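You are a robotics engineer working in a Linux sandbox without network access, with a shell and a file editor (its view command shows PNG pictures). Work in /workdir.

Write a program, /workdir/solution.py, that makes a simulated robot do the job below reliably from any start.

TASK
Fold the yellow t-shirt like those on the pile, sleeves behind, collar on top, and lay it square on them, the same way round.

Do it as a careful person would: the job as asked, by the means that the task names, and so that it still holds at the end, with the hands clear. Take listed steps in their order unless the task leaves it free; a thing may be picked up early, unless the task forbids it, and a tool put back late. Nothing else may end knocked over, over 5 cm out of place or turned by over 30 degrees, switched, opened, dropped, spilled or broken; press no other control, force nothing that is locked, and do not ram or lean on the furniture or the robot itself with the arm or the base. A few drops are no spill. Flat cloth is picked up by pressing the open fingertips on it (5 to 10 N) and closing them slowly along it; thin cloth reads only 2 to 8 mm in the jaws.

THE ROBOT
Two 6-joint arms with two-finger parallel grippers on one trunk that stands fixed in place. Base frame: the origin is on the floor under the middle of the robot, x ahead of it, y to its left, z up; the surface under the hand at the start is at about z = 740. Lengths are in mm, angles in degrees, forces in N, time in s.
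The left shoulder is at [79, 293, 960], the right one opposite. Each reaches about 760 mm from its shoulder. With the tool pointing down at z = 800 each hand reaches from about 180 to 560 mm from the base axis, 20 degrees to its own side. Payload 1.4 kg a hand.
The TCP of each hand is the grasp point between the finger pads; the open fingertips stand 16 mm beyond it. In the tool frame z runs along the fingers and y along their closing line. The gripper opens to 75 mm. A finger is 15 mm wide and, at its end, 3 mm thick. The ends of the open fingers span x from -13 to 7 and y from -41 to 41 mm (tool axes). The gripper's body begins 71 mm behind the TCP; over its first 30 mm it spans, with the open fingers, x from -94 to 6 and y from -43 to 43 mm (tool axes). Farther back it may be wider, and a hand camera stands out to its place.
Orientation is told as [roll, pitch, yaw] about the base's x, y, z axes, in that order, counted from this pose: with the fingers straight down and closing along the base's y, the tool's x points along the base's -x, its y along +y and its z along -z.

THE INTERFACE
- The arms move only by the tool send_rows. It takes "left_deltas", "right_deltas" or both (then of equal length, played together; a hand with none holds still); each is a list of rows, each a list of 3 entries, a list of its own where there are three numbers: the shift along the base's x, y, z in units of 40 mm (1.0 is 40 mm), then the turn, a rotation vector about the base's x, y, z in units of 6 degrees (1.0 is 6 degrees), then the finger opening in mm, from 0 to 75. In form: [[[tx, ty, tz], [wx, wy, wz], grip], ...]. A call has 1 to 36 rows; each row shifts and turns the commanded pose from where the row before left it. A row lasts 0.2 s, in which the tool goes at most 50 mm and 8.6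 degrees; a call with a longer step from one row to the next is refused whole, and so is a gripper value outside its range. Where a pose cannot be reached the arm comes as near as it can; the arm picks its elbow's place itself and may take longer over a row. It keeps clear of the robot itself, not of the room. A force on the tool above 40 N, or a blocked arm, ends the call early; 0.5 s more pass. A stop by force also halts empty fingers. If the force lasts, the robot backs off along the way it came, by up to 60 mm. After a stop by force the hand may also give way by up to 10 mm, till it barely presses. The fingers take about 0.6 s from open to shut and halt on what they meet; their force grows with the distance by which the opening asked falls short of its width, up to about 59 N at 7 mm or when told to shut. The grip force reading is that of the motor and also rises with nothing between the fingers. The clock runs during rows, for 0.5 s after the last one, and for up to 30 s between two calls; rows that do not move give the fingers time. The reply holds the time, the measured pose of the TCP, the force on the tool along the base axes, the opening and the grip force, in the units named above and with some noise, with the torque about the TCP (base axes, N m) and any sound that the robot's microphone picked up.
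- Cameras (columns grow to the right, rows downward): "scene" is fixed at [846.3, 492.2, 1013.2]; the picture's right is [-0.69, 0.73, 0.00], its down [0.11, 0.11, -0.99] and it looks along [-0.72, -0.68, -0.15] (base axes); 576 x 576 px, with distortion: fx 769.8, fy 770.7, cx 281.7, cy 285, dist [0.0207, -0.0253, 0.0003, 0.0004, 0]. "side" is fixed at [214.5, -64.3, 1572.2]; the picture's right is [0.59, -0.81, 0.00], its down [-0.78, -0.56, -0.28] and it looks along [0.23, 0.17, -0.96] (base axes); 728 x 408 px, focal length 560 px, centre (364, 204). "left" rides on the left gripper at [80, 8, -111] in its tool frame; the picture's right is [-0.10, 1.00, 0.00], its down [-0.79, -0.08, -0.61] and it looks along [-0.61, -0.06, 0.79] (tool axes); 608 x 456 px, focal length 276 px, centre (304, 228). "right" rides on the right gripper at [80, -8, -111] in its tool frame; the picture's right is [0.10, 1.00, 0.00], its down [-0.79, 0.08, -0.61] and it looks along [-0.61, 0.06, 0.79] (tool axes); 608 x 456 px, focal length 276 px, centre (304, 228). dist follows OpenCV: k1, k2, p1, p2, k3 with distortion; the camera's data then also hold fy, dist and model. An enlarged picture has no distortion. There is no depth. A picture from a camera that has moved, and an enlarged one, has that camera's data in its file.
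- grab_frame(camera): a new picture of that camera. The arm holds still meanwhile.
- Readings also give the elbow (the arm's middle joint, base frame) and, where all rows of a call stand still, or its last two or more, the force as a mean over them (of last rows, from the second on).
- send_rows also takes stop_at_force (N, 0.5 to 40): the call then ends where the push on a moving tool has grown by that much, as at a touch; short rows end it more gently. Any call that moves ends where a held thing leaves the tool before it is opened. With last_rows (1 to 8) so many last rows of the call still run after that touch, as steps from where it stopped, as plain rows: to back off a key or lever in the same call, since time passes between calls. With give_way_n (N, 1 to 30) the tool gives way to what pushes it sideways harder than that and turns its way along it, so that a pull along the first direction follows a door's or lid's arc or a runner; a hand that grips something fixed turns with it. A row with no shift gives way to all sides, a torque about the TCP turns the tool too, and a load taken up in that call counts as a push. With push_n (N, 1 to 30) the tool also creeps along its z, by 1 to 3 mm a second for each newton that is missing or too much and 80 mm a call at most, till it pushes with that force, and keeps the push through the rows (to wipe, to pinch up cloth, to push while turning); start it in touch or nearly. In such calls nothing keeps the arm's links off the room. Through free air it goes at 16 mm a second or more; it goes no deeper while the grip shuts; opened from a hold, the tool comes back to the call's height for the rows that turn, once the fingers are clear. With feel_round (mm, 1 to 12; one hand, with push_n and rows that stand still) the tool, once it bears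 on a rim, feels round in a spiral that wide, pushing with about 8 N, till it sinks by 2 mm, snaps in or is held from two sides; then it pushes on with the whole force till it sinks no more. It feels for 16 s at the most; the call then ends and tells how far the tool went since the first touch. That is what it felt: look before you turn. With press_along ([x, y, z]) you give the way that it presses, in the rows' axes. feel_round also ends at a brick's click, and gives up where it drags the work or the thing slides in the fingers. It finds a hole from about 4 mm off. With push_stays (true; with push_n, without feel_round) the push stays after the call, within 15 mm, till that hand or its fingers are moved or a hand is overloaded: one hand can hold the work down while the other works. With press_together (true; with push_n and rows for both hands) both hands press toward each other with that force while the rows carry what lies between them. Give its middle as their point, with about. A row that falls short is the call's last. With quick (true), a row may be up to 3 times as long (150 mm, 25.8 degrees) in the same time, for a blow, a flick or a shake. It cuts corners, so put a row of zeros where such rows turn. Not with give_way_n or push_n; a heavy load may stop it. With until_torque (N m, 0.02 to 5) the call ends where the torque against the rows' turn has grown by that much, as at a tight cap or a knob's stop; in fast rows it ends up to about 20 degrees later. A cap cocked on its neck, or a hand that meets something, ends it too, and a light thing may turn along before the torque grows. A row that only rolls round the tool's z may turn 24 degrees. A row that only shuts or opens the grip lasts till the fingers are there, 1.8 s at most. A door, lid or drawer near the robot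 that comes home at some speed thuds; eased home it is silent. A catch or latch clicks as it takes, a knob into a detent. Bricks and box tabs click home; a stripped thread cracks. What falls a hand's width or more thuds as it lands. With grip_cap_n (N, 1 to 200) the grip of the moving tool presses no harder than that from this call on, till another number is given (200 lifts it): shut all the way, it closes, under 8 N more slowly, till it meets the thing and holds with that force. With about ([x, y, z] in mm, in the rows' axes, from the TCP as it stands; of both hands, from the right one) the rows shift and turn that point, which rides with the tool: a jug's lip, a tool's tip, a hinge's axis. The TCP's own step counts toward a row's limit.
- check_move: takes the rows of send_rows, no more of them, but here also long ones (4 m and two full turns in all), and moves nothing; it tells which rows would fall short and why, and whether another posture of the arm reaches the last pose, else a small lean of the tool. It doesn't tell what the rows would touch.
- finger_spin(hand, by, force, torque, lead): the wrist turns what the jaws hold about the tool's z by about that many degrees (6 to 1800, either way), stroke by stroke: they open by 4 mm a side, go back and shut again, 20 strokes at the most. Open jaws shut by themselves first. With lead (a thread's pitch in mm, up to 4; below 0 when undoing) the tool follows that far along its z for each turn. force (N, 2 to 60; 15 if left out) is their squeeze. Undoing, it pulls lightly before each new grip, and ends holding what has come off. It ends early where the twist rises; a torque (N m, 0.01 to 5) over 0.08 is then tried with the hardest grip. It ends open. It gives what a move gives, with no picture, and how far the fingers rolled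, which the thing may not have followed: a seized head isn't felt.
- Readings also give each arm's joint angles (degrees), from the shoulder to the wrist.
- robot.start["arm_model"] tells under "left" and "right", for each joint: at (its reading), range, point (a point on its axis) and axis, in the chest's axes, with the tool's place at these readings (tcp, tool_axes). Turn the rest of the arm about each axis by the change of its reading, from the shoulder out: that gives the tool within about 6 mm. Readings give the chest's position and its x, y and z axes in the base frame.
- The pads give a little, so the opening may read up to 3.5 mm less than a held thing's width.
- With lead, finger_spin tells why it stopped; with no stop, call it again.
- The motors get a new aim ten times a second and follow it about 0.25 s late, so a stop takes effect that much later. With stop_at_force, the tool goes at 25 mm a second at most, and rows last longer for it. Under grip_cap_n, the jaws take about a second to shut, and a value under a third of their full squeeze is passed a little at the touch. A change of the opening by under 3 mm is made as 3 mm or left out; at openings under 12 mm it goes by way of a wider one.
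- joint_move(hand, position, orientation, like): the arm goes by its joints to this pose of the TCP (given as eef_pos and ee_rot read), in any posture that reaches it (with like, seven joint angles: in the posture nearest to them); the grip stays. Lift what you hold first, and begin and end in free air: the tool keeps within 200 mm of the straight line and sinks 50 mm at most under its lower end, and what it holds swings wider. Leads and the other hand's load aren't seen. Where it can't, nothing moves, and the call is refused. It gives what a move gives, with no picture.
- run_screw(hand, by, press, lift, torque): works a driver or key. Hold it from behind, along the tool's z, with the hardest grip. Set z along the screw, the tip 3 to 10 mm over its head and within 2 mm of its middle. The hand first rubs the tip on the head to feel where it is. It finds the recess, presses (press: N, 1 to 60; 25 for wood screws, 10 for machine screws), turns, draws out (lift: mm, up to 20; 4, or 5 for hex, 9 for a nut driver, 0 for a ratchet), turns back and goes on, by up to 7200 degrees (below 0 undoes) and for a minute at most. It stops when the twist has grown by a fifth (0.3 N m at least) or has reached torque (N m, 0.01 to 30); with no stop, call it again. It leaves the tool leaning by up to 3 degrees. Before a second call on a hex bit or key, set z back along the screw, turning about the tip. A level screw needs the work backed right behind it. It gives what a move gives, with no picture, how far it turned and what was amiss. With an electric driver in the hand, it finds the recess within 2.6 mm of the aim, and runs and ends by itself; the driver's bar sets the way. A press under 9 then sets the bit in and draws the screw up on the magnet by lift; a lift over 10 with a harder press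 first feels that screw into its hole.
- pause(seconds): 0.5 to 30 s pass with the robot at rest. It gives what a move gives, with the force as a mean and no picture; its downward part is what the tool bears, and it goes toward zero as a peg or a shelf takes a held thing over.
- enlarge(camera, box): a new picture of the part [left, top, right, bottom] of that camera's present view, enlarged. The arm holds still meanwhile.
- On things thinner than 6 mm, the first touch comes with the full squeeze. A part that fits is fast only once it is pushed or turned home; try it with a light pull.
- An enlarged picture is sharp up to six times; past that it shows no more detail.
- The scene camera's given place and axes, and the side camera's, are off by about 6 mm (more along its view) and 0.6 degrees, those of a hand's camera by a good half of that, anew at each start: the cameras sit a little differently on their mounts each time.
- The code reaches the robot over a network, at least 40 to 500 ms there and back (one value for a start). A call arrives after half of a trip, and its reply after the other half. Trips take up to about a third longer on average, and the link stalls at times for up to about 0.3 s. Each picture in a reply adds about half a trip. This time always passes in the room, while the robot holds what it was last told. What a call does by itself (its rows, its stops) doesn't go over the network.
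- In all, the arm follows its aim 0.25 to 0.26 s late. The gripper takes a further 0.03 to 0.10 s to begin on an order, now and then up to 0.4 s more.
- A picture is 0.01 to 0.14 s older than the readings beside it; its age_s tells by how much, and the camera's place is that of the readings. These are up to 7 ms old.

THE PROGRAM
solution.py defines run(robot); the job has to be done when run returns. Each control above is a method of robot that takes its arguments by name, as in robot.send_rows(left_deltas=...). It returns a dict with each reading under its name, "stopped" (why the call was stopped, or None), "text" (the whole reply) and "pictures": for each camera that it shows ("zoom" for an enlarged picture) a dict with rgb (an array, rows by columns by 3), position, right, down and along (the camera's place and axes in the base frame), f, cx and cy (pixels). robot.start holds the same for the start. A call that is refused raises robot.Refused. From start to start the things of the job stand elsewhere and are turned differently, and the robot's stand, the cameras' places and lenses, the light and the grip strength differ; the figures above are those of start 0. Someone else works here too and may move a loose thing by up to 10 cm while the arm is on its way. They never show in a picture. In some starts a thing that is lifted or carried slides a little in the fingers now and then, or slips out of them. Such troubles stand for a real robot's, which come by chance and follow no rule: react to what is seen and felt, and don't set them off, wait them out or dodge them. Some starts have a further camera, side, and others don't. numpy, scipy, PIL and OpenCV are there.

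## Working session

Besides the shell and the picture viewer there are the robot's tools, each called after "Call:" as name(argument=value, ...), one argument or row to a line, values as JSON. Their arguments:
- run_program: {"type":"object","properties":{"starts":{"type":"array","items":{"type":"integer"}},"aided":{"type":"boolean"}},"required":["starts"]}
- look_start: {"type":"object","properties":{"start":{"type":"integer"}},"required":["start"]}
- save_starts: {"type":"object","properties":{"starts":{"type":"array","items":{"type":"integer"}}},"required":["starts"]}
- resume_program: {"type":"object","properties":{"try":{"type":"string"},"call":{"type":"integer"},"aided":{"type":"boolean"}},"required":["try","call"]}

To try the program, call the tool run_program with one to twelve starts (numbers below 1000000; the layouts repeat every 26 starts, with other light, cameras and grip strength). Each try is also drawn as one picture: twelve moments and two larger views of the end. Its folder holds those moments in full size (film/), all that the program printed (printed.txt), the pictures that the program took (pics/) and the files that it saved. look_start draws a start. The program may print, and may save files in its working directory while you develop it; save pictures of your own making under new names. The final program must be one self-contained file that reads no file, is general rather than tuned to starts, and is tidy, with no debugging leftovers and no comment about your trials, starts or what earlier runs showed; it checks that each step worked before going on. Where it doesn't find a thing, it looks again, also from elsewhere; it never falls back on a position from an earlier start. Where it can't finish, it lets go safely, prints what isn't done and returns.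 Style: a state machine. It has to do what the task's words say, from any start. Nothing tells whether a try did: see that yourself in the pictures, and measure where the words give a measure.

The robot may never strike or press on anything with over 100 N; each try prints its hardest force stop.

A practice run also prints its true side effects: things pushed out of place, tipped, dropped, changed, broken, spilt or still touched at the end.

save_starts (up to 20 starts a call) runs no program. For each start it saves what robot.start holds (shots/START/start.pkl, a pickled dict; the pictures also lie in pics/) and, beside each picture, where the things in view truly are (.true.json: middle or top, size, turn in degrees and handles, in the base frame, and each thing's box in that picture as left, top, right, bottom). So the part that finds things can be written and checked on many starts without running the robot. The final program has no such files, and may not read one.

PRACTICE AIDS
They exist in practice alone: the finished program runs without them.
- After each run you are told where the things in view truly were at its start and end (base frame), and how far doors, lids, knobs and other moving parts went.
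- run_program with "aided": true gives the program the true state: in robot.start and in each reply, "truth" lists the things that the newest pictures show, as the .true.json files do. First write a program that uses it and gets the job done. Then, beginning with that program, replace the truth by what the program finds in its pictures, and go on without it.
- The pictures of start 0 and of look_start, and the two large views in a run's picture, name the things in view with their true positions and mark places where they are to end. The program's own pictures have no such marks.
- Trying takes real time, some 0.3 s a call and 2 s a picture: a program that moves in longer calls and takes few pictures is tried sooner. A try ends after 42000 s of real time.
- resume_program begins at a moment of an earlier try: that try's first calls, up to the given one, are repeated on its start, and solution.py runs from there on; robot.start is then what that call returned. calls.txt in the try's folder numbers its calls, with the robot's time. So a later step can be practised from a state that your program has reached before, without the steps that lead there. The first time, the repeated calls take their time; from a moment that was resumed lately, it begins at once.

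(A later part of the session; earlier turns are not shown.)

```bash
cd /workdir && cat src/a_motion.py src/b_vision.py
```

```text
"""Fold a t-shirt that lies face down and lay it square on the pile beside it."""
from collections import Counter

import cv2
import numpy as np
from scipy.spatial.transform import Rotation

TABLE = 740.0                                   # height of the work surface
UP = np.array([0.0, 0.0, 1.0])
TOOL_DOWN = np.diag([-1.0, 1.0, -1.0])
TIP = np.array([-3.0, 0.0, 16.0])               # between the fingertips, tool axes
JOINTS = [0, 1, 3, 4, 5, 6]                     # the readings that are real joints
STICTION = np.array([0.35, 1.1, 1.0, 1.1, 0.4, 0.7])     # degrees a joint trails its aim
SOFTNESS = np.array([0.72, 0.72, 0.72, 5.7, 5.7, 5.7])   # degrees per N m
CAMERA = np.array([83.0, 0.0, -127.0])          # a hand's camera from the fingertips, tool axes


class Trouble(Exception):
    """A step could not be carried out as planned."""


# ---------------------------------------------------------------- geometry

def turn(axis, degrees):
    """Rotation matrix about a unit axis."""
    x, y, z = axis
    c, s = np.cos(np.radians(degrees)), np.sin(np.radians(degrees))
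    k = 1 - c
    return np.array([[c + x * x * k, x * y * k - z * s, x * z * k + y * s],
                     [y * x * k + z * s, c + y * y * k, y * z * k - x * s],
                     [z * x * k - y * s, z * y * k + x * s, c + z * z * k]])


def rotvec(matrix):
    return Rotation.from_matrix(matrix).as_rotvec(degrees=True)


def from_rotvec(vector):
    angle = np.linalg.norm(vector)
    return turn(vector / angle, angle) if angle > 1e-9 else np.eye(3)


def attitude(roll=0.0, pitch=0.0, yaw=0.0):
    """Tool axes for the robot's own roll, pitch and yaw."""
    return turn(UP, yaw) @ turn((0, 1, 0), pitch) @ turn((1, 0, 0), roll) @ TOOL_DOWN


def heading(degrees):
    return np.array([np.cos(np.radians(degrees)), np.sin(np.radians(degrees)), 0.0])


def bearing(vector):
    return float(np.degrees(np.arctan2(vector[1], vector[0])))


def wrap(degrees):
    return (degrees + 180.0) % 360.0 - 180.0


def ease(count):
    """Fractions of a motion that starts and ends softly, without the leading zero."""
    t = np.arange(1, count + 1) / count
    return 0.4 * t + 0.6 * (3 - 2 * t) * t * t


class Frame:
    """A place on the table: u runs along the heading, v to its left."""

    def __init__(self, x, y, angle):
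        self.origin = np.array([x, y, 0.0])
        self.angle = float(angle)
        self.u, self.v = heading(angle), heading(angle + 90)

    def point(self, u, v, z=TABLE):
        return self.origin + np.multiply.outer(u, self.u) + np.multiply.outer(v, self.v) + z * UP

    def local(self, points):
        offset = np.asarray(points)[..., :2] - self.origin[:2]
        return np.stack([offset @ self.u[:2], offset @ self.v[:2]], -1)


class Pose:
    """Fingertip place, tool axes, finger opening and downward press of one hand."""

    def __init__(self, tip, axes, grip, press=0.0):
        self.tip, self.axes, self.grip, self.press = np.array(tip, float), axes, grip, press

    def but(self, shift=0.0, **changes):
        fields = dict(tip=self.tip + shift, axes=self.axes, grip=self.grip, press=self.press)
        return Pose(**{**fields, **changes})

    def toward(self, other, t):
        axes = from_rotvec(t * rotvec(other.axes @ self.axes.T)) @ self.axes
        return Pose(self.tip + t * (other.tip - self.tip), axes,
                    self.grip + t * (other.grip - self.grip),
                    self.press + t * (other.press - self.press))


# ---------------------------------------------------------------- the arms

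class Arm:
    """Kinematics, calibration and command state of one arm."""

    def __init__(self, name, start):
        model, chest = start["arm_model"][name], np.array(start["chest position"])
        self.name, self.side = name, 1 if name == "left" else -1
        self.zero = np.array(model["at"])[JOINTS]
        self.limits = np.array(model["range"])[JOINTS]
        self.points = np.array(model["point"])[JOINTS] + chest
        axes = np.array(model["axis"])[JOINTS]
        self.axes = axes / np.linalg.norm(axes, axis=1)[:, None]
        self.tcp = np.array(model["tcp"]) + chest
        self.tool = Rotation.from_matrix(np.array(model["tool_axes"]).T).as_matrix()
        self.errors = np.zeros(15)      # joint zeros, camera turn and shift, base shift
        self.tones = 0.1, 0.5           # how yellow the bare table and the cloth are to its camera
        self.read(start)
        self.aim = self.q.copy()        # the joint angles that the robot is commanded to
        self.trim = np.zeros(6)
        self.goal = self.pose()

    def read(self, reply):
        self.q = np.array(reply[self.name + "_joint angles"])[JOINTS]
        self.gap = reply[self.name + "_finger_gap"]

    def holds(self):
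        """Whether there is cloth between the jaws."""
        return self.goal.grip == 0 and 0.6 < self.gap < 25

    def chain(self, q):
        """TCP, tool axes, and every joint's point and axis at these joint angles."""
        rot, shift, points, axes = np.eye(3), np.zeros(3), [], []
        for point, axis, angle in zip(self.points, self.axes, q - self.zero):
            points.append(rot @ point + shift)
            axes.append(rot @ axis)
            step = turn(axis, angle)
            shift = shift + rot @ (point - step @ point)
            rot = rot @ step
        return rot @ self.tcp + shift, rot @ self.tool, np.array(points), np.array(axes)

    def true_chain(self, q, errors=None):
        errors = self.errors if errors is None else errors
        tcp, tool, points, axes = self.chain(q + errors[:6])
        return tcp + errors[12:], tool, points + errors[12:], axes

    def pose(self, q=None):
        tcp, tool, _, _ = self.true_chain(self.q if q is None else q)
        return Pose(tcp + tool @ TIP, tool, self.gap)

    def solve(self, pose, seed=None, margin=3.5):
        """Joint readings that put the hand at the pose, or None."""
        q = np.array(self.q if seed is None else seed)
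        target = pose.tip - pose.axes @ TIP
        low, high = self.limits[:, 0] + margin, self.limits[:, 1] - margin
        low[2] = 20 + margin                    # the elbow is never stretched straight
        for _ in range(40):
            tcp, tool, points, axes = self.true_chain(q)
            miss = np.r_[target - tcp, 200 * np.radians(rotvec(pose.axes @ tool.T))]
            if np.linalg.norm(miss) < 0.3:
                return q
            jacobian = np.c_[np.cross(axes, tcp - points), 200 * axes].T
            step = np.degrees(jacobian.T @ np.linalg.solve(jacobian @ jacobian.T + 100 * np.eye(6), miss))
            moved = np.clip(q + step * min(1.0, 25 / np.abs(step).max()), low, high)
            if np.abs(moved - q).max() < 0.01:
                break
            q = moved
        return None

    def leans(self, tips, yaws, least=0.0):
        """For a path of tips, tool axes that lean about the closing line no more than reach demands."""
        pitches, q = [least], self.zero
        for tip, yaw in zip(tips, np.broadcast_to(yaws, len(tips))):
            tip = tip + 15 * heading(bearing(tip - self.points[0]))       # reach to spare
            for pitch in np.arange(max(least, pitches[-1] - 4), 62, 2):
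                found = self.solve(Pose(tip, attitude(0, -pitch, yaw), 0), q, margin=5)
                if found is not None:
                    break
            else:
                raise Trouble(f"the {self.name} hand does not reach {np.round(tip)}")
            q = found
            pitches.append(pitch)
        steps = np.abs(np.subtract.outer(np.arange(len(tips)), np.arange(len(tips))))
        pitches = (np.array(pitches[1:]) - 3.0 * steps).max(1)
        return [attitude(0, -pitch, yaw) for pitch, yaw in zip(pitches, np.broadcast_to(yaws, len(tips)))]

    def within_reach(self, path, seed=None):
        """The path with the tool tipped away from the shoulder, or toward it, as far as reach demands."""
        def tipped(pose, degrees):
            return pose.but(axes=turn(heading(bearing(pose.tip - self.points[0]) + 90), -degrees) @ pose.axes)
        needs, q = [], self.q if seed is None else seed
        for pose in path:
            last = needs[-1] if needs else 0
            for degrees in sorted(range(-40, 70, 2), key=lambda d: abs(d - np.sign(last) * max(abs(last) - 4, 0))):
                found = self.solve(tipped(pose, degrees), q, margin=5)
                if found is not None:
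                    break
            else:
                raise Trouble(f"the {self.name} hand does not reach {np.round(pose.tip)}")
            q = found
            needs.append(degrees)
        slope = 2.5 * np.abs(np.subtract.outer(np.arange(len(path)), np.arange(len(path))))
        needs = np.maximum(needs - slope, 0).max(1) + np.minimum(needs + slope, 0).min(1)
        return [tipped(pose, degrees) for pose, degrees in zip(path, needs)]

    def aims(self, poses):
        """Joint commands for the poses, with a lead for friction and for the press."""
        q, commands = self.q, []
        drag = np.clip((self.aim - self.q) / STICTION, -1, 1)
        for pose in poses:
            ahead = self.solve(pose, q, margin=1)
            if ahead is None:
                raise Trouble(f"the {self.name} hand does not reach {np.round(pose.tip)}")
            drag = np.clip(drag + (ahead - q) / 0.25, -1, 1)
            q = ahead
            _, _, points, axes = self.true_chain(q)
            torque = np.cross(axes, pose.tip - points) @ (-pose.press * UP) / 1000
            command = q + STICTION * drag + SOFTNESS * torque + self.trim
            commands.append(np.clip(command, self.limits[:, 0] + 1.5, self.limits[:, 1] - 1.5))
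        return commands

    def rows(self, commands, grips):
        """Rows for send_rows, and for each the share that it uses of the longest step allowed."""
        tcp, tool, _, _ = self.chain(self.aim)
        rows, shares = [], []
        for command, grip in zip(commands, grips):
            next_tcp, next_tool, _, _ = self.chain(command)
            shift, spin = next_tcp - tcp, rotvec(next_tool @ tool.T)
            rows.append([(shift / 40).tolist(), (spin / 6).tolist(), float(np.clip(grip, 0, 75))])
            shares.append(max(np.linalg.norm(shift) / 48, np.linalg.norm(spin) / 8.3))
            tcp, tool = next_tcp, next_tool
        return rows, shares


class Rig:
    """Moves both arms along poses given in true coordinates."""

    def __init__(self, robot):
        self.robot = robot
        self.left, self.right = Arm("left", robot.start), Arm("right", robot.start)
        self.arms = (self.left, self.right)
        self.doubted = None             # where the shirt was last thought to have moved from

    def other(self, arm):
        return self.right if arm is self.left else self.left

    def take(self, reply):
        for arm in self.arms:
            arm.read(reply)

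    def plan(self, paths):
        """Rows for paths played together; a step that is too long is split."""
        count = max(len(path) for path in paths.values())
        paths = {arm: path + [path[-1]] * (count - len(path)) for arm, path in paths.items()}
        aims = {arm: arm.aims(path) for arm, path in paths.items()}
        shares = [arm.rows(aims[arm], [0] * count)[1] for arm in paths]
        parts = np.ceil(np.max(shares, 0) * 1.02 + 1e-6).astype(int)
        plans = {}
        for arm, path in paths.items():
            commands, grips = [], []
            for before, after, pose, n in zip([arm.aim] + aims[arm], aims[arm], path, parts):
                commands += [before + (after - before) * k / n for k in range(1, n + 1)]
                grips += [pose.grip] * n
            plans[arm] = commands, arm.rows(commands, grips)[0]
        return plans

    def follow(self, paths):
        """Play one list of poses per arm. Raises Trouble where the robot stops or falls short."""
        plans = self.plan(paths)
        count = len(next(iter(plans.values()))[0])
        for first in range(0, count, 36):
            last = min(first + 36, count)
            deltas = {arm.name + "_deltas": rows[first:last] for arm, (_, rows) in plans.items()}
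            reply = self.robot.send_rows(**deltas)
            self.take(reply)
            short = [f"{key}: {reply[key]}" for key in reply if "out of reach" in key]
            if reply["stopped"] or short:
                for arm in paths:
                    arm.aim, arm.trim = arm.q.copy(), np.zeros(6)
                    arm.goal = arm.pose().but(grip=paths[arm][0].grip)
                raise Trouble(str(reply["stopped"] or short[0]))
            for arm, (commands, _) in plans.items():
                arm.aim = commands[last - 1]
        for arm, path in paths.items():
            arm.goal = path[-1]

    def carry(self, paths):
        """Follow paths on which the tools may tip as reach demands."""
        self.follow({arm: arm.within_reach(path) for arm, path in paths.items()})

    def hindrance(self, paths):
        """What keeps the arms from following the paths; nothing if they stay clear of the robot and of each other."""
        stride = -(-max(len(path) for path in paths.values()) // 35)
        thinned = {arm: path[stride - 1::stride] + path[-1:] for arm, path in paths.items()}
        try:
            deltas = {arm.name + "_deltas": arm.rows(arm.aims(path), [pose.grip for pose in path])[0]
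                      for arm, path in thinned.items()}
        except Trouble as trouble:
            return str(trouble)
        verdict = self.robot.check_move(**deltas)["text"]
        return "" if "every row is in reach" in verdict else verdict

    def allows(self, paths):
        return not self.hindrance(paths)

    @staticmethod
    def line(legs, speed=30.0, spin=6.0):
        """Straight paths of equal length, for {arm: (from, to)}; speeds are per row."""
        count = 1
        for start, end in legs.values():
            count = max(count, np.linalg.norm(end.tip - start.tip) / speed,
                        np.linalg.norm(rotvec(end.axes @ start.axes.T)) / spin)
        return {arm: [start.toward(end, t).but(grip=end.grip) for t in ease(int(np.ceil(count)))]
                for arm, (start, end) in legs.items()}

    def route(self, *stations, speed=30.0, spin=6.0):
        """Paths through stations, each a dict of poses by arm."""
        at = {arm: arm.goal for station in stations for arm in station}
        paths = {arm: [] for arm in at}
        for station in stations:
            legs = {arm: (at[arm], station.get(arm, at[arm])) for arm in at}
            for arm, part in self.line(legs, speed, spin).items():
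                paths[arm] += part
            at.update(station)
        return paths

    def go(self, *stations, speed=30.0, spin=6.0):
        self.follow(self.route(*stations, speed=speed, spin=spin))

    def sweep(self, station):
        """Paths to a station through free air, straight in the joints."""
        legs, count = {}, 1
< truncated lines 331-498 >
...   across *= np.sign(scale)[:, None]
        width = np.clip(np.abs(scale) * reach, 2, 60)
        steps = np.arange(-int(width.max()) - 3, int(width.max()) + 3.1, 0.5)
        lines = pixels[:, None] + across[:, None] * steps[None, :, None]
        cloth, clear = self.cloth(lines), sample(self.clear, lines)
        drop = (cloth[:, :-12] - cloth[:, 12:]) * (np.minimum(clear[:, :-12], clear[:, 12:]) > 0.99)
        drop *= np.abs(steps[6:-6]) <= width[:, None]
        best = drop.argmax(1)
        found = np.flatnonzero((drop.max(1) > 0.5) & ((points - self.place) @ self.axes[:, 2] > 30))
        offsets = []
        for i in found:
            ramp = cloth[i, best[i]:best[i] + 13]
            middle = (ramp[0] + ramp[-1]) / 2
            k = np.argmax(ramp < middle)
            offsets.append(steps[best[i] + k - 1] + 0.5 * (ramp[k - 1] - middle) / (ramp[k - 1] - ramp[k]))
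        return found, pixels[found] + across[found] * np.array(offsets)[:, None], across[found]


def balance(views):
    """Find how yellow the bare table and the cloth are to each camera, from its views of the work area."""
    points = Frame(0, 0, 0).point(*np.meshgrid(np.arange(200, 720, 5), np.arange(-500, 501, 5)), CLOTH)
    for arm in {view.arm for view in views}:
        tones = np.concatenate([sample(view.yellow, view.project(points))[view.sees(points)]
                                for view in views if view.arm is arm])
        split = np.percentile(tones, (5, 95)).mean()
        bare = np.median(tones[tones <= split])
        arm.tones = bare, max(np.median(tones[tones >= split]), bare + 0.15)


class Plan:
    """The views merged into one picture of a level plane, seen from above."""
    CELL, X0, Y0, SHAPE = 2.5, 80.0, -820.0, (340, 580)

    def __init__(self, views, z=CLOTH):
        rows, columns = np.indices(self.SHAPE)
        self.points = np.stack([self.X0 + rows * self.CELL, self.Y0 + columns * self.CELL, np.full(self.SHAPE, z)], -1)
        total, cloth = np.zeros(self.SHAPE), np.zeros(self.SHAPE)
        for view in views:
            pixels, offset = view.project(self.points), self.points - view.place
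            weight = sample(view.clear, pixels) * (offset @ view.axes[:, 2] > 30)
            weight = weight * (offset[..., 2] ** 2 / (offset ** 2).sum(-1)) ** 2
            total += weight
            cloth += weight * np.clip(2.5 * (view.cloth(pixels) - IS_CLOTH) + 0.5, 0, 1)
        self.seen = total > 0.01
        self.cloth = cloth / np.maximum(total, 1e-6) * self.seen


def outline(pattern):
    """The closed outline of a shirt, in its own (u, v)."""
    return np.r_[pattern, pattern[::-1] * (1, -1)]


def outline_samples(pattern):
    """Points along the shirt's straight edges and their outward normals, in (u, v)."""
    def edges(corners):
        return list(zip(corners, np.roll(corners, -1, 0)))
    points, normals = [], []
    for (a, b), (nominal_a, nominal_b) in zip(edges(outline(pattern)), edges(outline(PATTERN))):
        length = np.linalg.norm(nominal_b - nominal_a)
        if min(nominal_a[0], nominal_b[0]) < PATTERN[-1, 0]:
            t = np.arange(7, length - 6, 7) / length
            points.append(a + t[:, None] * (b - a))
            normals.append(np.tile((b - a)[::-1] * (-1, 1) / np.linalg.norm(b - a), (len(t), 1)))
    return np.concatenate(points), np.concatenate(normals)


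def match_pattern(plan):
    """The frame in which a flat shirt best covers the cloth seen, and how well (1 is exact)."""
    signed = cv2.resize(((2 * plan.cloth - 1) * plan.seen).astype(np.float32), None, fx=0.5, fy=0.5,
                        interpolation=cv2.INTER_AREA)
    cell, half, best = 2 * plan.CELL, 80, (-np.inf, None)
    for angle in range(-180, 180, 4):
        corners = Frame(0, 0, angle).point(*(outline(PATTERN) - (220, 0)).T)
        body = np.zeros((2 * half + 1, 2 * half + 1), np.uint8)
        cv2.fillPoly(body, [np.round(corners[:, 1::-1] / cell + half).astype(np.int32)], 1)
        kernel = 2.0 * body - cv2.dilate(body, np.ones((13, 13), np.uint8))
        score = cv2.filter2D(signed, -1, kernel.astype(np.float32), borderType=cv2.BORDER_CONSTANT)
        row, column = np.unravel_index(score.argmax(), score.shape)
        if score[row, column] / np.abs(kernel).sum() > best[0]:
            middle = np.array([plan.X0 + row * cell, plan.Y0 + column * cell]) - 220 * heading(angle)[:2]
            best = score[row, column] / np.abs(kernel).sum(), Frame(*middle, angle)
    return best[1], best[0]


def fit_shirt(views, frame, pattern, calibrate):
    """Fit the flat shirt's frame to the views; with calibrate, also its pattern and the arms' errors.

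    Gives the frame, the pattern and the share of the outline that was found where it should be."""
    arms = list(dict.fromkeys(view.arm for view in views)) if calibrate else []
    state = np.r_[frame.origin[:2], frame.angle, np.zeros(11 * calibrate), *[arm.errors for arm in arms]]
    spread = np.r_[np.full(11 * calibrate, 1.5), np.tile(ERROR_SPREAD, len(arms))]

    def unpack(state):
        shape = PATTERN + np.r_[0, state[3:14]].reshape(-1, 2) if calibrate else pattern
        errors = {arm: state[14 + 15 * k:29 + 15 * k] for k, arm in enumerate(arms)}
        return Frame(*state[:3]), shape, errors

    def misses(state, matches):
        frame, shape, errors = unpack(state)
        points = frame.point(*outline_samples(shape)[0].T, CLOTH)
        parts = [((view.project(points[found], view.placed(errors[view.arm]) if calibrate else None) - pixels)
                  * across).sum(1) for view, (found, pixels, across) in zip(views, matches)]
        return np.concatenate(parts)

    for reach in (50, 35, 20, 10, 6) if calibrate else (25, 12, 6):
        frame, shape, _ = unpack(state)
        points, normals = outline_samples(shape)
        matches = [view.edges(frame.point(*points.T, CLOTH), frame.point(*normals.T, 0) - frame.origin, reach)
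                   for view in views]
        if sum(len(found) for found, _, _ in matches) < 20:
            return frame, shape, 0.0
        for _ in range(2):
            miss = misses(state, matches)
            jacobian = np.array([(misses(state + 0.01 * unit, matches) - miss) / 0.01 for unit in np.eye(len(state))]).T
            weight = 0.25 / (1 + (miss / (0.25 * reach)) ** 2)
            prior = np.r_[0.01, 0.01, 0.25, spread ** -2.0]
            state = state - np.linalg.solve(jacobian.T @ (jacobian * weight[:, None]) + np.diag(prior),
                                            jacobian.T @ (weight * miss) + prior * np.r_[0, 0, 0, state[3:]])
        for arm, errors in unpack(state)[2].items():
            arm.errors = errors
        for view in views:
            view.locate()
    frame, shape, _ = unpack(state)
    agreeing = np.concatenate([found for found, _, _ in matches])[np.abs(misses(state, matches)) < 3]
    return frame, shape, len(set(agreeing.tolist())) / len(points)


class Patch:
    """The footprint of a piece of cloth in a frame: what no view shows to be bare."""
    CELL = 2.0

    def __init__(self, views, frame, inside, z=CLOTH, span=((-100, 540), (-320, 320))):
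        self.frame = frame
        self.us, self.vs = (np.arange(low, high + 1, self.CELL) for low, high in span)
        self.points = frame.point(*np.meshgrid(self.us, self.vs, indexing="ij"), z)
        cloth, bare = np.any([view.shows(self.points) for view in views], 0)
        solid = cv2.morphologyEx((cloth & ~bare).astype(np.uint8), cv2.MORPH_OPEN, np.ones((3, 3), np.uint8))
        seed = (inside[1] - self.vs[0]) / self.CELL, (inside[0] - self.us[0]) / self.CELL
        contours = [c for c in cv2.findContours(solid, cv2.RETR_EXTERNAL, cv2.CHAIN_APPROX_NONE)[0]
                    if cv2.contourArea(c) > 1500]
        if not contours:
            raise Trouble("the shirt is not where it should be")
        contour = max(contours, key=lambda c: cv2.pointPolygonTest(c, seed, True))
        self.mask = cv2.drawContours(np.zeros_like(solid), [contour], 0, 1, -1).astype(bool)

    def missing(self, view):
        """The share of the footprint's rim that a later view finds bare. Print and glare amid cloth do not count."""
        depth = self.CELL * cv2.distanceTransform(self.mask.astype(np.uint8), cv2.DIST_L2, 3)
        cloth, other = view.shows(self.points * (1, 1, 0) + CLOTH * UP)
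        rim, covered = (depth > 12) & (depth < 26) & (cloth | other), (cloth & self.mask).astype(np.uint8)
        if covered.any():
            cv2.fillConvexPoly(covered, cv2.convexHull(cv2.findNonZero(covered)), 1)
        return (rim & (covered == 0)).sum() / max(rim.sum(), 1)

    def sides(self, first, last):
        """Rows of u, right edge and left edge, for u from first to last."""
        rows = np.flatnonzero((self.us >= first) & (self.us <= last) & self.mask.any(1))
        mask = self.mask[rows]
        return np.c_[self.us[rows], self.vs[mask.argmax(1)] - 1, self.vs[::-1][mask[:, ::-1].argmax(1)] + 1]

    def ends(self, first, last):
        """Rows of v, near edge and far edge, for v from first to last."""
        columns = np.flatnonzero((self.vs >= first) & (self.vs <= last) & self.mask.any(0))
        mask = self.mask[:, columns]
        return np.c_[self.vs[columns], self.us[mask.argmax(0)] - 1, self.us[::-1][mask[::-1].argmax(0)] + 1]

    def box(self):
        """The middle of the smallest rectangle round the footprint, and the heading of one of its sides."""
        rows, columns = np.nonzero(self.mask)
        middle, _, angle = cv2.minAreaRect(np.float32(np.c_[self.us[rows], self.vs[columns]]))
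        return self.frame.point(*middle), self.frame.angle + angle

    def collar(self):
        """The far end taken as a collar: u of its tips, and its likeness.

        The likeness is by how much a collar fits the end better than a straight edge does."""
        def misfit(v, end):
            line = np.polyfit(v, end, 1)
            return np.abs(end - np.polyval(line, v)).mean(), line[1]
        far = np.median(self.ends(-np.inf, np.inf)[:, 2])
        middle = np.median(self.sides(far - 90, far - 40)[:, 1:].mean(1))
        fits = []
        for centre in middle + np.arange(-25, 26):
            v, _, end = self.ends(centre - 74, centre + 74).T
            if len(v) > 60:
                miss, tips = misfit(v - centre, end - np.interp(np.abs(v - centre), *COLLAR_LINE.T))
                fits.append((miss, tips, misfit(v - centre, end)[0] - miss))
        return min(fits)[1:] if fits else (far, -np.inf)


class Folded:
    """A shirt folded to an oblong. Its frame is at the middle of the near end and heads for the far one."""

    def __init__(self, views, middle, angle, z, half_length=200):
        span = (-half_length, half_length), (-220, 220)
        for _ in range(2):
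            patch = Patch(views, Frame(*middle[:2], angle), (0, 0), z, span)
            near, far = np.median(patch.ends(-np.inf, np.inf)[:, 1:], 0)
            if far - near < 110:
                raise Trouble("the shirt does not look folded")
            u, right, left = patch.sides(near + 20, far - 35).T
            slope, offset = np.polyfit(u, (right + left) / 2, 1)
            v, end, _ = patch.ends(offset + slope * near - 60, offset + slope * near + 60).T
            share = 150.0 ** 2 / (150.0 ** 2 + (far - near) ** 2)       # a short oblong also goes by its end
            middle = patch.frame.point((near + far) / 2, offset + slope * (near + far) / 2)
            angle += np.degrees(np.arctan((1 - share) * slope - share * np.polyfit(v, end, 1)[0]))
        self.frame = Frame(*(middle + (np.median(end) - (near + far) / 2) * heading(angle))[:2], wrap(angle))
        self.patch = Patch(views, self.frame, (100, 0), z, ((-60, 2 * half_length), span[1]))
        self.length, self.likeness = self.patch.collar()
        self.width = float(np.median(left - right))

    def middle(self):
        return self.frame.point(self.length / 2, 0)


def lower_length(views, frame):
    """From the hem to the fold, while a strip is being laid over itself. Each hand sees its own side."""
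    us, lengths = np.arange(-50.0, 320.0), []
    for view in views:
        cloth, _ = view.shows(frame.point(*np.meshgrid(us, view.arm.side * np.arange(10, 71, 4)), PACKAGE))
        cloth = cv2.morphologyEx(cloth.astype(np.uint8), cv2.MORPH_OPEN, np.ones((1, 9), np.uint8))
        lengths.append(np.median(us[::-1][cloth[:, ::-1].argmax(1)]) - np.median(us[cloth.argmax(1)]))
    return np.mean(lengths)


def sight_print(view, near):
    """The direction in which a view shows the round blue print of a shirt's front near a point, or None."""
    def grown(cells):
        return cv2.dilate(disc, np.ones((2 * cells + 1,) * 2, np.uint8))
    steps = np.arange(-150, 151, 1.5)
    points = Frame(*near[:2], 0).point(*np.meshgrid(steps, steps, indexing="ij"), near[2])
    seen, cloth = view.sees(points), view.cloth(view.project(points))
    blue = seen & (cloth < -0.4)
    for contour in cv2.findContours(blue.astype(np.uint8), cv2.RETR_LIST, cv2.CHAIN_APPROX_NONE)[0]:
        disc = cv2.drawContours(np.zeros(blue.shape, np.uint8), [cv2.convexHull(contour)], 0, 1, -1)
        if not 800 < disc.sum() < 4000:
            continue
        if seen[grown(4) > disc].mean() > 0.97 and (cloth[grown(9) > grown(5)] > IS_CLOTH).mean() > 0.7:
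            ray = points[disc > 0].mean(0) - view.place
            return ray / np.linalg.norm(ray)
    return None


def find_print(views, near):
    """Where the print near a point is; None unless two views show all of it."""
    sights = [(view.place, sight_print(view, near)) for view in views]
    sights = [(place, np.eye(3) - np.outer(ray, ray)) for place, ray in sights if ray is not None]
    if len(sights) < 2:
        return None
    return np.linalg.solve(sum(across for _, across in sights), sum(across @ place for place, across in sights))


def find_pile(views):
    """About where the pile is, from the cloth round its print; None if no view shows it."""
    plan = Plan(views, TABLE + 55)
    radius = np.hypot(*(np.indices((61, 61)) - 30)) * plan.CELL
    ring, disc = (np.float32(part) / part.sum() for part in ((radius > 42) & (radius < 72), radius < 26))
    score = np.minimum(cv2.filter2D(np.float32(plan.cloth), -1, ring),
                       cv2.filter2D(np.float32(plan.seen * (1 - plan.cloth)), -1, disc))
    return plan.points[np.unravel_index(score.argmax(), score.shape)] if score.max() > 0.78 else None


def measure_folded(views, near, z, expected=None):
    """The folded shirt near a point. Its collar tells its heading; one that is expected is favoured."""
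    def merit(folded):
        surprise = 0 if expected is None else abs(wrap(folded.frame.angle - expected))
        return folded.likeness + (folded.length - folded.width - surprise) / 30
    middle, angle = Patch(views, Frame(*near[:2], 0), (0, 0), z, ((-200, 200),) * 2).box()
    return max((Folded(views, middle, angle + quarter, z) for quarter in (0, 90, 180, 270)), key=merit)
```

```bash
cd /workdir && sed -n 325,402p src/a_motion.py; sed -n 1,100p src/b_vision.py
```

```text
    def go(self, *stations, speed=30.0, spin=6.0):
        self.follow(self.route(*stations, speed=speed, spin=spin))

    def sweep(self, station):
        """Paths to a station through free air, straight in the joints."""
        legs, count = {}, 1
        for arm, pose in station.items():
            start, end = arm.solve(arm.goal, margin=0), arm.solve(pose, arm.zero)
            if end is None:
                raise Trouble(f"the {arm.name} hand does not reach {np.round(pose.tip)}")
            legs[arm] = arm.q if start is None else start, end
            count = max(count, np.linalg.norm(pose.tip - arm.goal.tip) / 36,
                        np.linalg.norm(rotvec(pose.axes @ arm.goal.axes.T)) / 6.3)
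        paths = {}
        for arm, (start, end) in legs.items():
            floor = min(arm.goal.tip[2], station[arm].tip[2])
            poses = [arm.pose(start + t * (end - start)) for t in ease(int(count) + 1)]
            paths[arm] = [pose.but(max(floor - pose.tip[2], 0) * UP, grip=station[arm].grip) for pose in poses]
        return paths

    def tries(self, station):
        """Move to the station if there is a clear way; tells whether there was."""
        for way in (self.sweep, self.route):
            paths = way(station)
            if self.allows(paths):
                self.follow(paths)
                return True
        return False

    def travel(self, station):
        """Bring empty hands to a station: together, or one by one with the other out of the way."""
        station = {arm: arm.within_reach([pose], arm.zero)[0] for arm, pose in station.items()}
        if self.tries(station):
            return
        waiting = [arm for arm in self.arms if not arm.holds()]
        for lift in (0, 0, 40):
            for arm in waiting if lift else ():
                self.tries({arm: arm.within_reach([arm.goal.but(lift * UP)])[0]})
            waiting = [arm for arm in waiting if not self.tries({arm: self.rest(arm)})]
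        for arm, pose in station.items():
            if not self.tries({arm: pose}):
                raise Trouble(f"the {arm.name} hand finds no clear way to {np.round(pose.tip)}")

    @staticmethod
    def rest(arm):
        return Pose((340, arm.side * 250, 945), attitude(), 0)

    def withdraw(self):
        """From any state: open the jaws, lift the hands and bring the arms to rest by their joints."""
        for arm in self.arms:
            lift = np.clip(TABLE + 150 - arm.pose().tip[2], 0, 120)
            rows = [[[0, 0, share * lift / 40], [0, 0, 0], 30] for share in (0, 0.1, 0.2, 0.2, 0.25, 0.25)]
            self.take(self.robot.send_rows(**{arm.name + "_deltas": rows}))
        for arm in self.arms:
            pose = self.rest(arm)
            q = arm.solve(pose, arm.zero)
            tcp, tool, _, _ = arm.chain(q)
            angles = Rotation.from_matrix(tool @ TOOL_DOWN.T).as_euler("xyz", degrees=True)
            try:
                self.take(self.robot.joint_move(hand=arm.name, position=tcp.tolist(), orientation=angles.tolist(),
                                                like=np.insert(q, 2, 0).tolist()))
            except self.robot.Refused:
                q, pose = arm.q.copy(), arm.pose()
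            arm.aim, arm.goal = q, pose.but(grip=30)

    def settle(self, arms):
        """Take out what friction has left between the hands and their goals."""
        for attempt in range(2):
            off = [arm for arm in arms if np.linalg.norm(arm.pose().tip - arm.goal.tip) > 2]
            if not off:
                break
            for arm in off:
                wanted = arm.solve(arm.goal, margin=0)
                if attempt and wanted is not None:
                    arm.trim = np.clip(0.8 * (wanted - arm.q), -1.5, 1.5)
            self.follow({arm: [arm.goal] * 2 for arm in off})
        for arm in arms:
            arm.trim = np.zeros(6)


# ---------------------------------------------------------------- seeing

CLOTH, PACKAGE = TABLE + 3, TABLE + 12          # heights of the flat shirt's outline and of the folded one's
# Half of a t-shirt's outline as (along from the hem, across from the middle): hem corner,
# armpit, lower and upper end of the sleeve, shoulder, collar. It is fitted to what is seen.
PATTERN = np.array([(0, 166.5), (262, 167), (246.5, 204.5), (341, 264), (405.5, 152), (441, 62)])
# The top edge from the middle outward, as (across, along from the collar's tips).
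COLLAR_LINE = np.array([(0, -12), (25, -10), (38, -5), (51, 0), (62, -7), (152, -43)])
HAND_MASK = np.array([(304, 178), (326, 188), (345, 235), (404, 290), (412, 322), (492, 332), (500, 456),
                      (108, 456), (116, 332), (196, 322), (204, 290), (263, 235), (282, 188)])
IS_CLOTH = 0.42                                 # of the way from the table's colour to the shirt's
ERROR_SPREAD = np.array([1.5, 1.5, 1.5, 3, 3, 3] + [0.4] * 3 + [3] * 3 + [6] * 3)


def yellowness(rgb):
    """Green over blue: unlike red, it also tells overexposed cloth from a table in warm light."""
    image = cv2.GaussianBlur(rgb, (0, 0), 0.8).astype(np.float32)
    return (image[..., 1] - image[..., 2]) / (image.max(2) + 25)


def sample(image, pixels, outside=0.0):
    pixels = np.asarray(pixels, np.float32) - 0.5
    return cv2.remap(image, pixels[..., 0], pixels[..., 1], cv2.INTER_LINEAR, borderValue=outside)


class View:
    """A picture from a hand's camera, with its place corrected by the arm's calibration."""

    def __init__(self, rig, arm, picture):
        self.arm, self.q, self.rgb = arm, arm.q.copy(), picture["rgb"]
        self.focal, self.centre = picture["f"], np.array([picture["cx"], picture["cy"]])
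        tcp, tool, _, _ = arm.chain(self.q)
        self.mount_place = tool.T @ (np.array(picture["position"]) - tcp)
        self.mount_axes = tool.T @ np.array([picture["right"], picture["down"], picture["along"]]).T
        self.yellow = yellowness(self.rgb)
        self.locate()
        self.clear = self.unhidden(rig.other(arm))

    def placed(self, errors):
        tcp, tool, _, _ = self.arm.true_chain(self.q, errors)
        return tcp + tool @ (self.mount_place + errors[9:12]), tool @ from_rotvec(errors[6:9]) @ self.mount_axes

    def locate(self):
        self.place, self.axes = self.placed(self.arm.errors)

    def project(self, points, placed=None):
        place, axes = placed or (self.place, self.axes)
        local = (points - place) @ axes
        return self.centre + self.focal * local[..., :2] / np.maximum(local[..., 2:], 1.0)

    def rays(self, pixels):
        flat = (np.asarray(pixels, float) - self.centre) / self.focal
        return np.concatenate([flat, np.ones_like(flat[..., :1])], -1) @ self.axes.T

    def cloth(self, pixels):
        """How much a grid of pixels looks like cloth: 0 is the bare table and 1 the shirt."""
        bare, cloth = self.arm.tones
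        return (sample(self.yellow, pixels) - bare) / (cloth - bare)

    def sees(self, points):
        return (sample(self.clear, self.project(points)) > 0.99) & ((points - self.place) @ self.axes[:, 2] > 30)

    def shows(self, points):
        """For a grid of points: where the picture shows cloth, and where it shows something else."""
        seen, cloth = self.sees(points), self.cloth(self.project(points)) > IS_CLOTH
        return seen & cloth, seen & ~cloth

    def unhidden(self, other):
        """1 where neither the camera's own shut hand nor the other arm is in the way."""
        clear = np.ones(self.yellow.shape, np.uint8)
        cv2.fillPoly(clear, [HAND_MASK], 0)
        tcp, tool, joints, _ = other.true_chain(other.q)
        body = tcp + tool @ (-44, 0, -85)
        limbs = [(tcp + tool @ TIP, body, 14, 66), (body, joints[4], 66, 50), (joints[4], joints[3], 50, 50),
                 (body, tcp + tool @ (85, 0, -111), 22, 28), (joints[3], joints[2], 48, 52)]
        rays = self.rays(np.stack(np.meshgrid(np.arange(2, clear.shape[1], 4), np.arange(2, clear.shape[0], 4)), -1))
        rays /= np.linalg.norm(rays, axis=-1, keepdims=True)
        free = np.ones(rays.shape[:2], bool)
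        for start, end, first, last in limbs:
            for t in np.linspace(0, 1, 9):
                offset = start + t * (end - start) - self.place
                free &= offset @ offset - np.maximum(rays @ offset, 0) ** 2 > (first + t * (last - first)) ** 2
        return clear * cv2.resize(free.astype(np.float32), clear.shape[::-1], interpolation=cv2.INTER_NEAREST)

    def edges(self, points, normals, reach):
        """Where the cloth ends near the points, along their outward normals.

        Gives the indices of the points with a clear edge, the edges' pixels and their normals."""
        pixels = self.project(points)
        along = self.project(points + np.cross(UP, normals)) - pixels
        along /= np.linalg.norm(along, axis=1)[:, None] + 1e-9
        across = np.c_[-along[:, 1], along[:, 0]]
        scale = ((self.project(points + normals) - pixels) * across).sum(1)
        across *= np.sign(scale)[:, None]
        width = np.clip(np.abs(scale) * reach, 2, 60)
        steps = np.arange(-int(width.max()) - 3, int(width.max()) + 3.1, 0.5)
        lines = pixels[:, None] + across[:, None] * steps[None, :, None]
        cloth, clear = self.cloth(lines), sample(self.clear, lines)
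```

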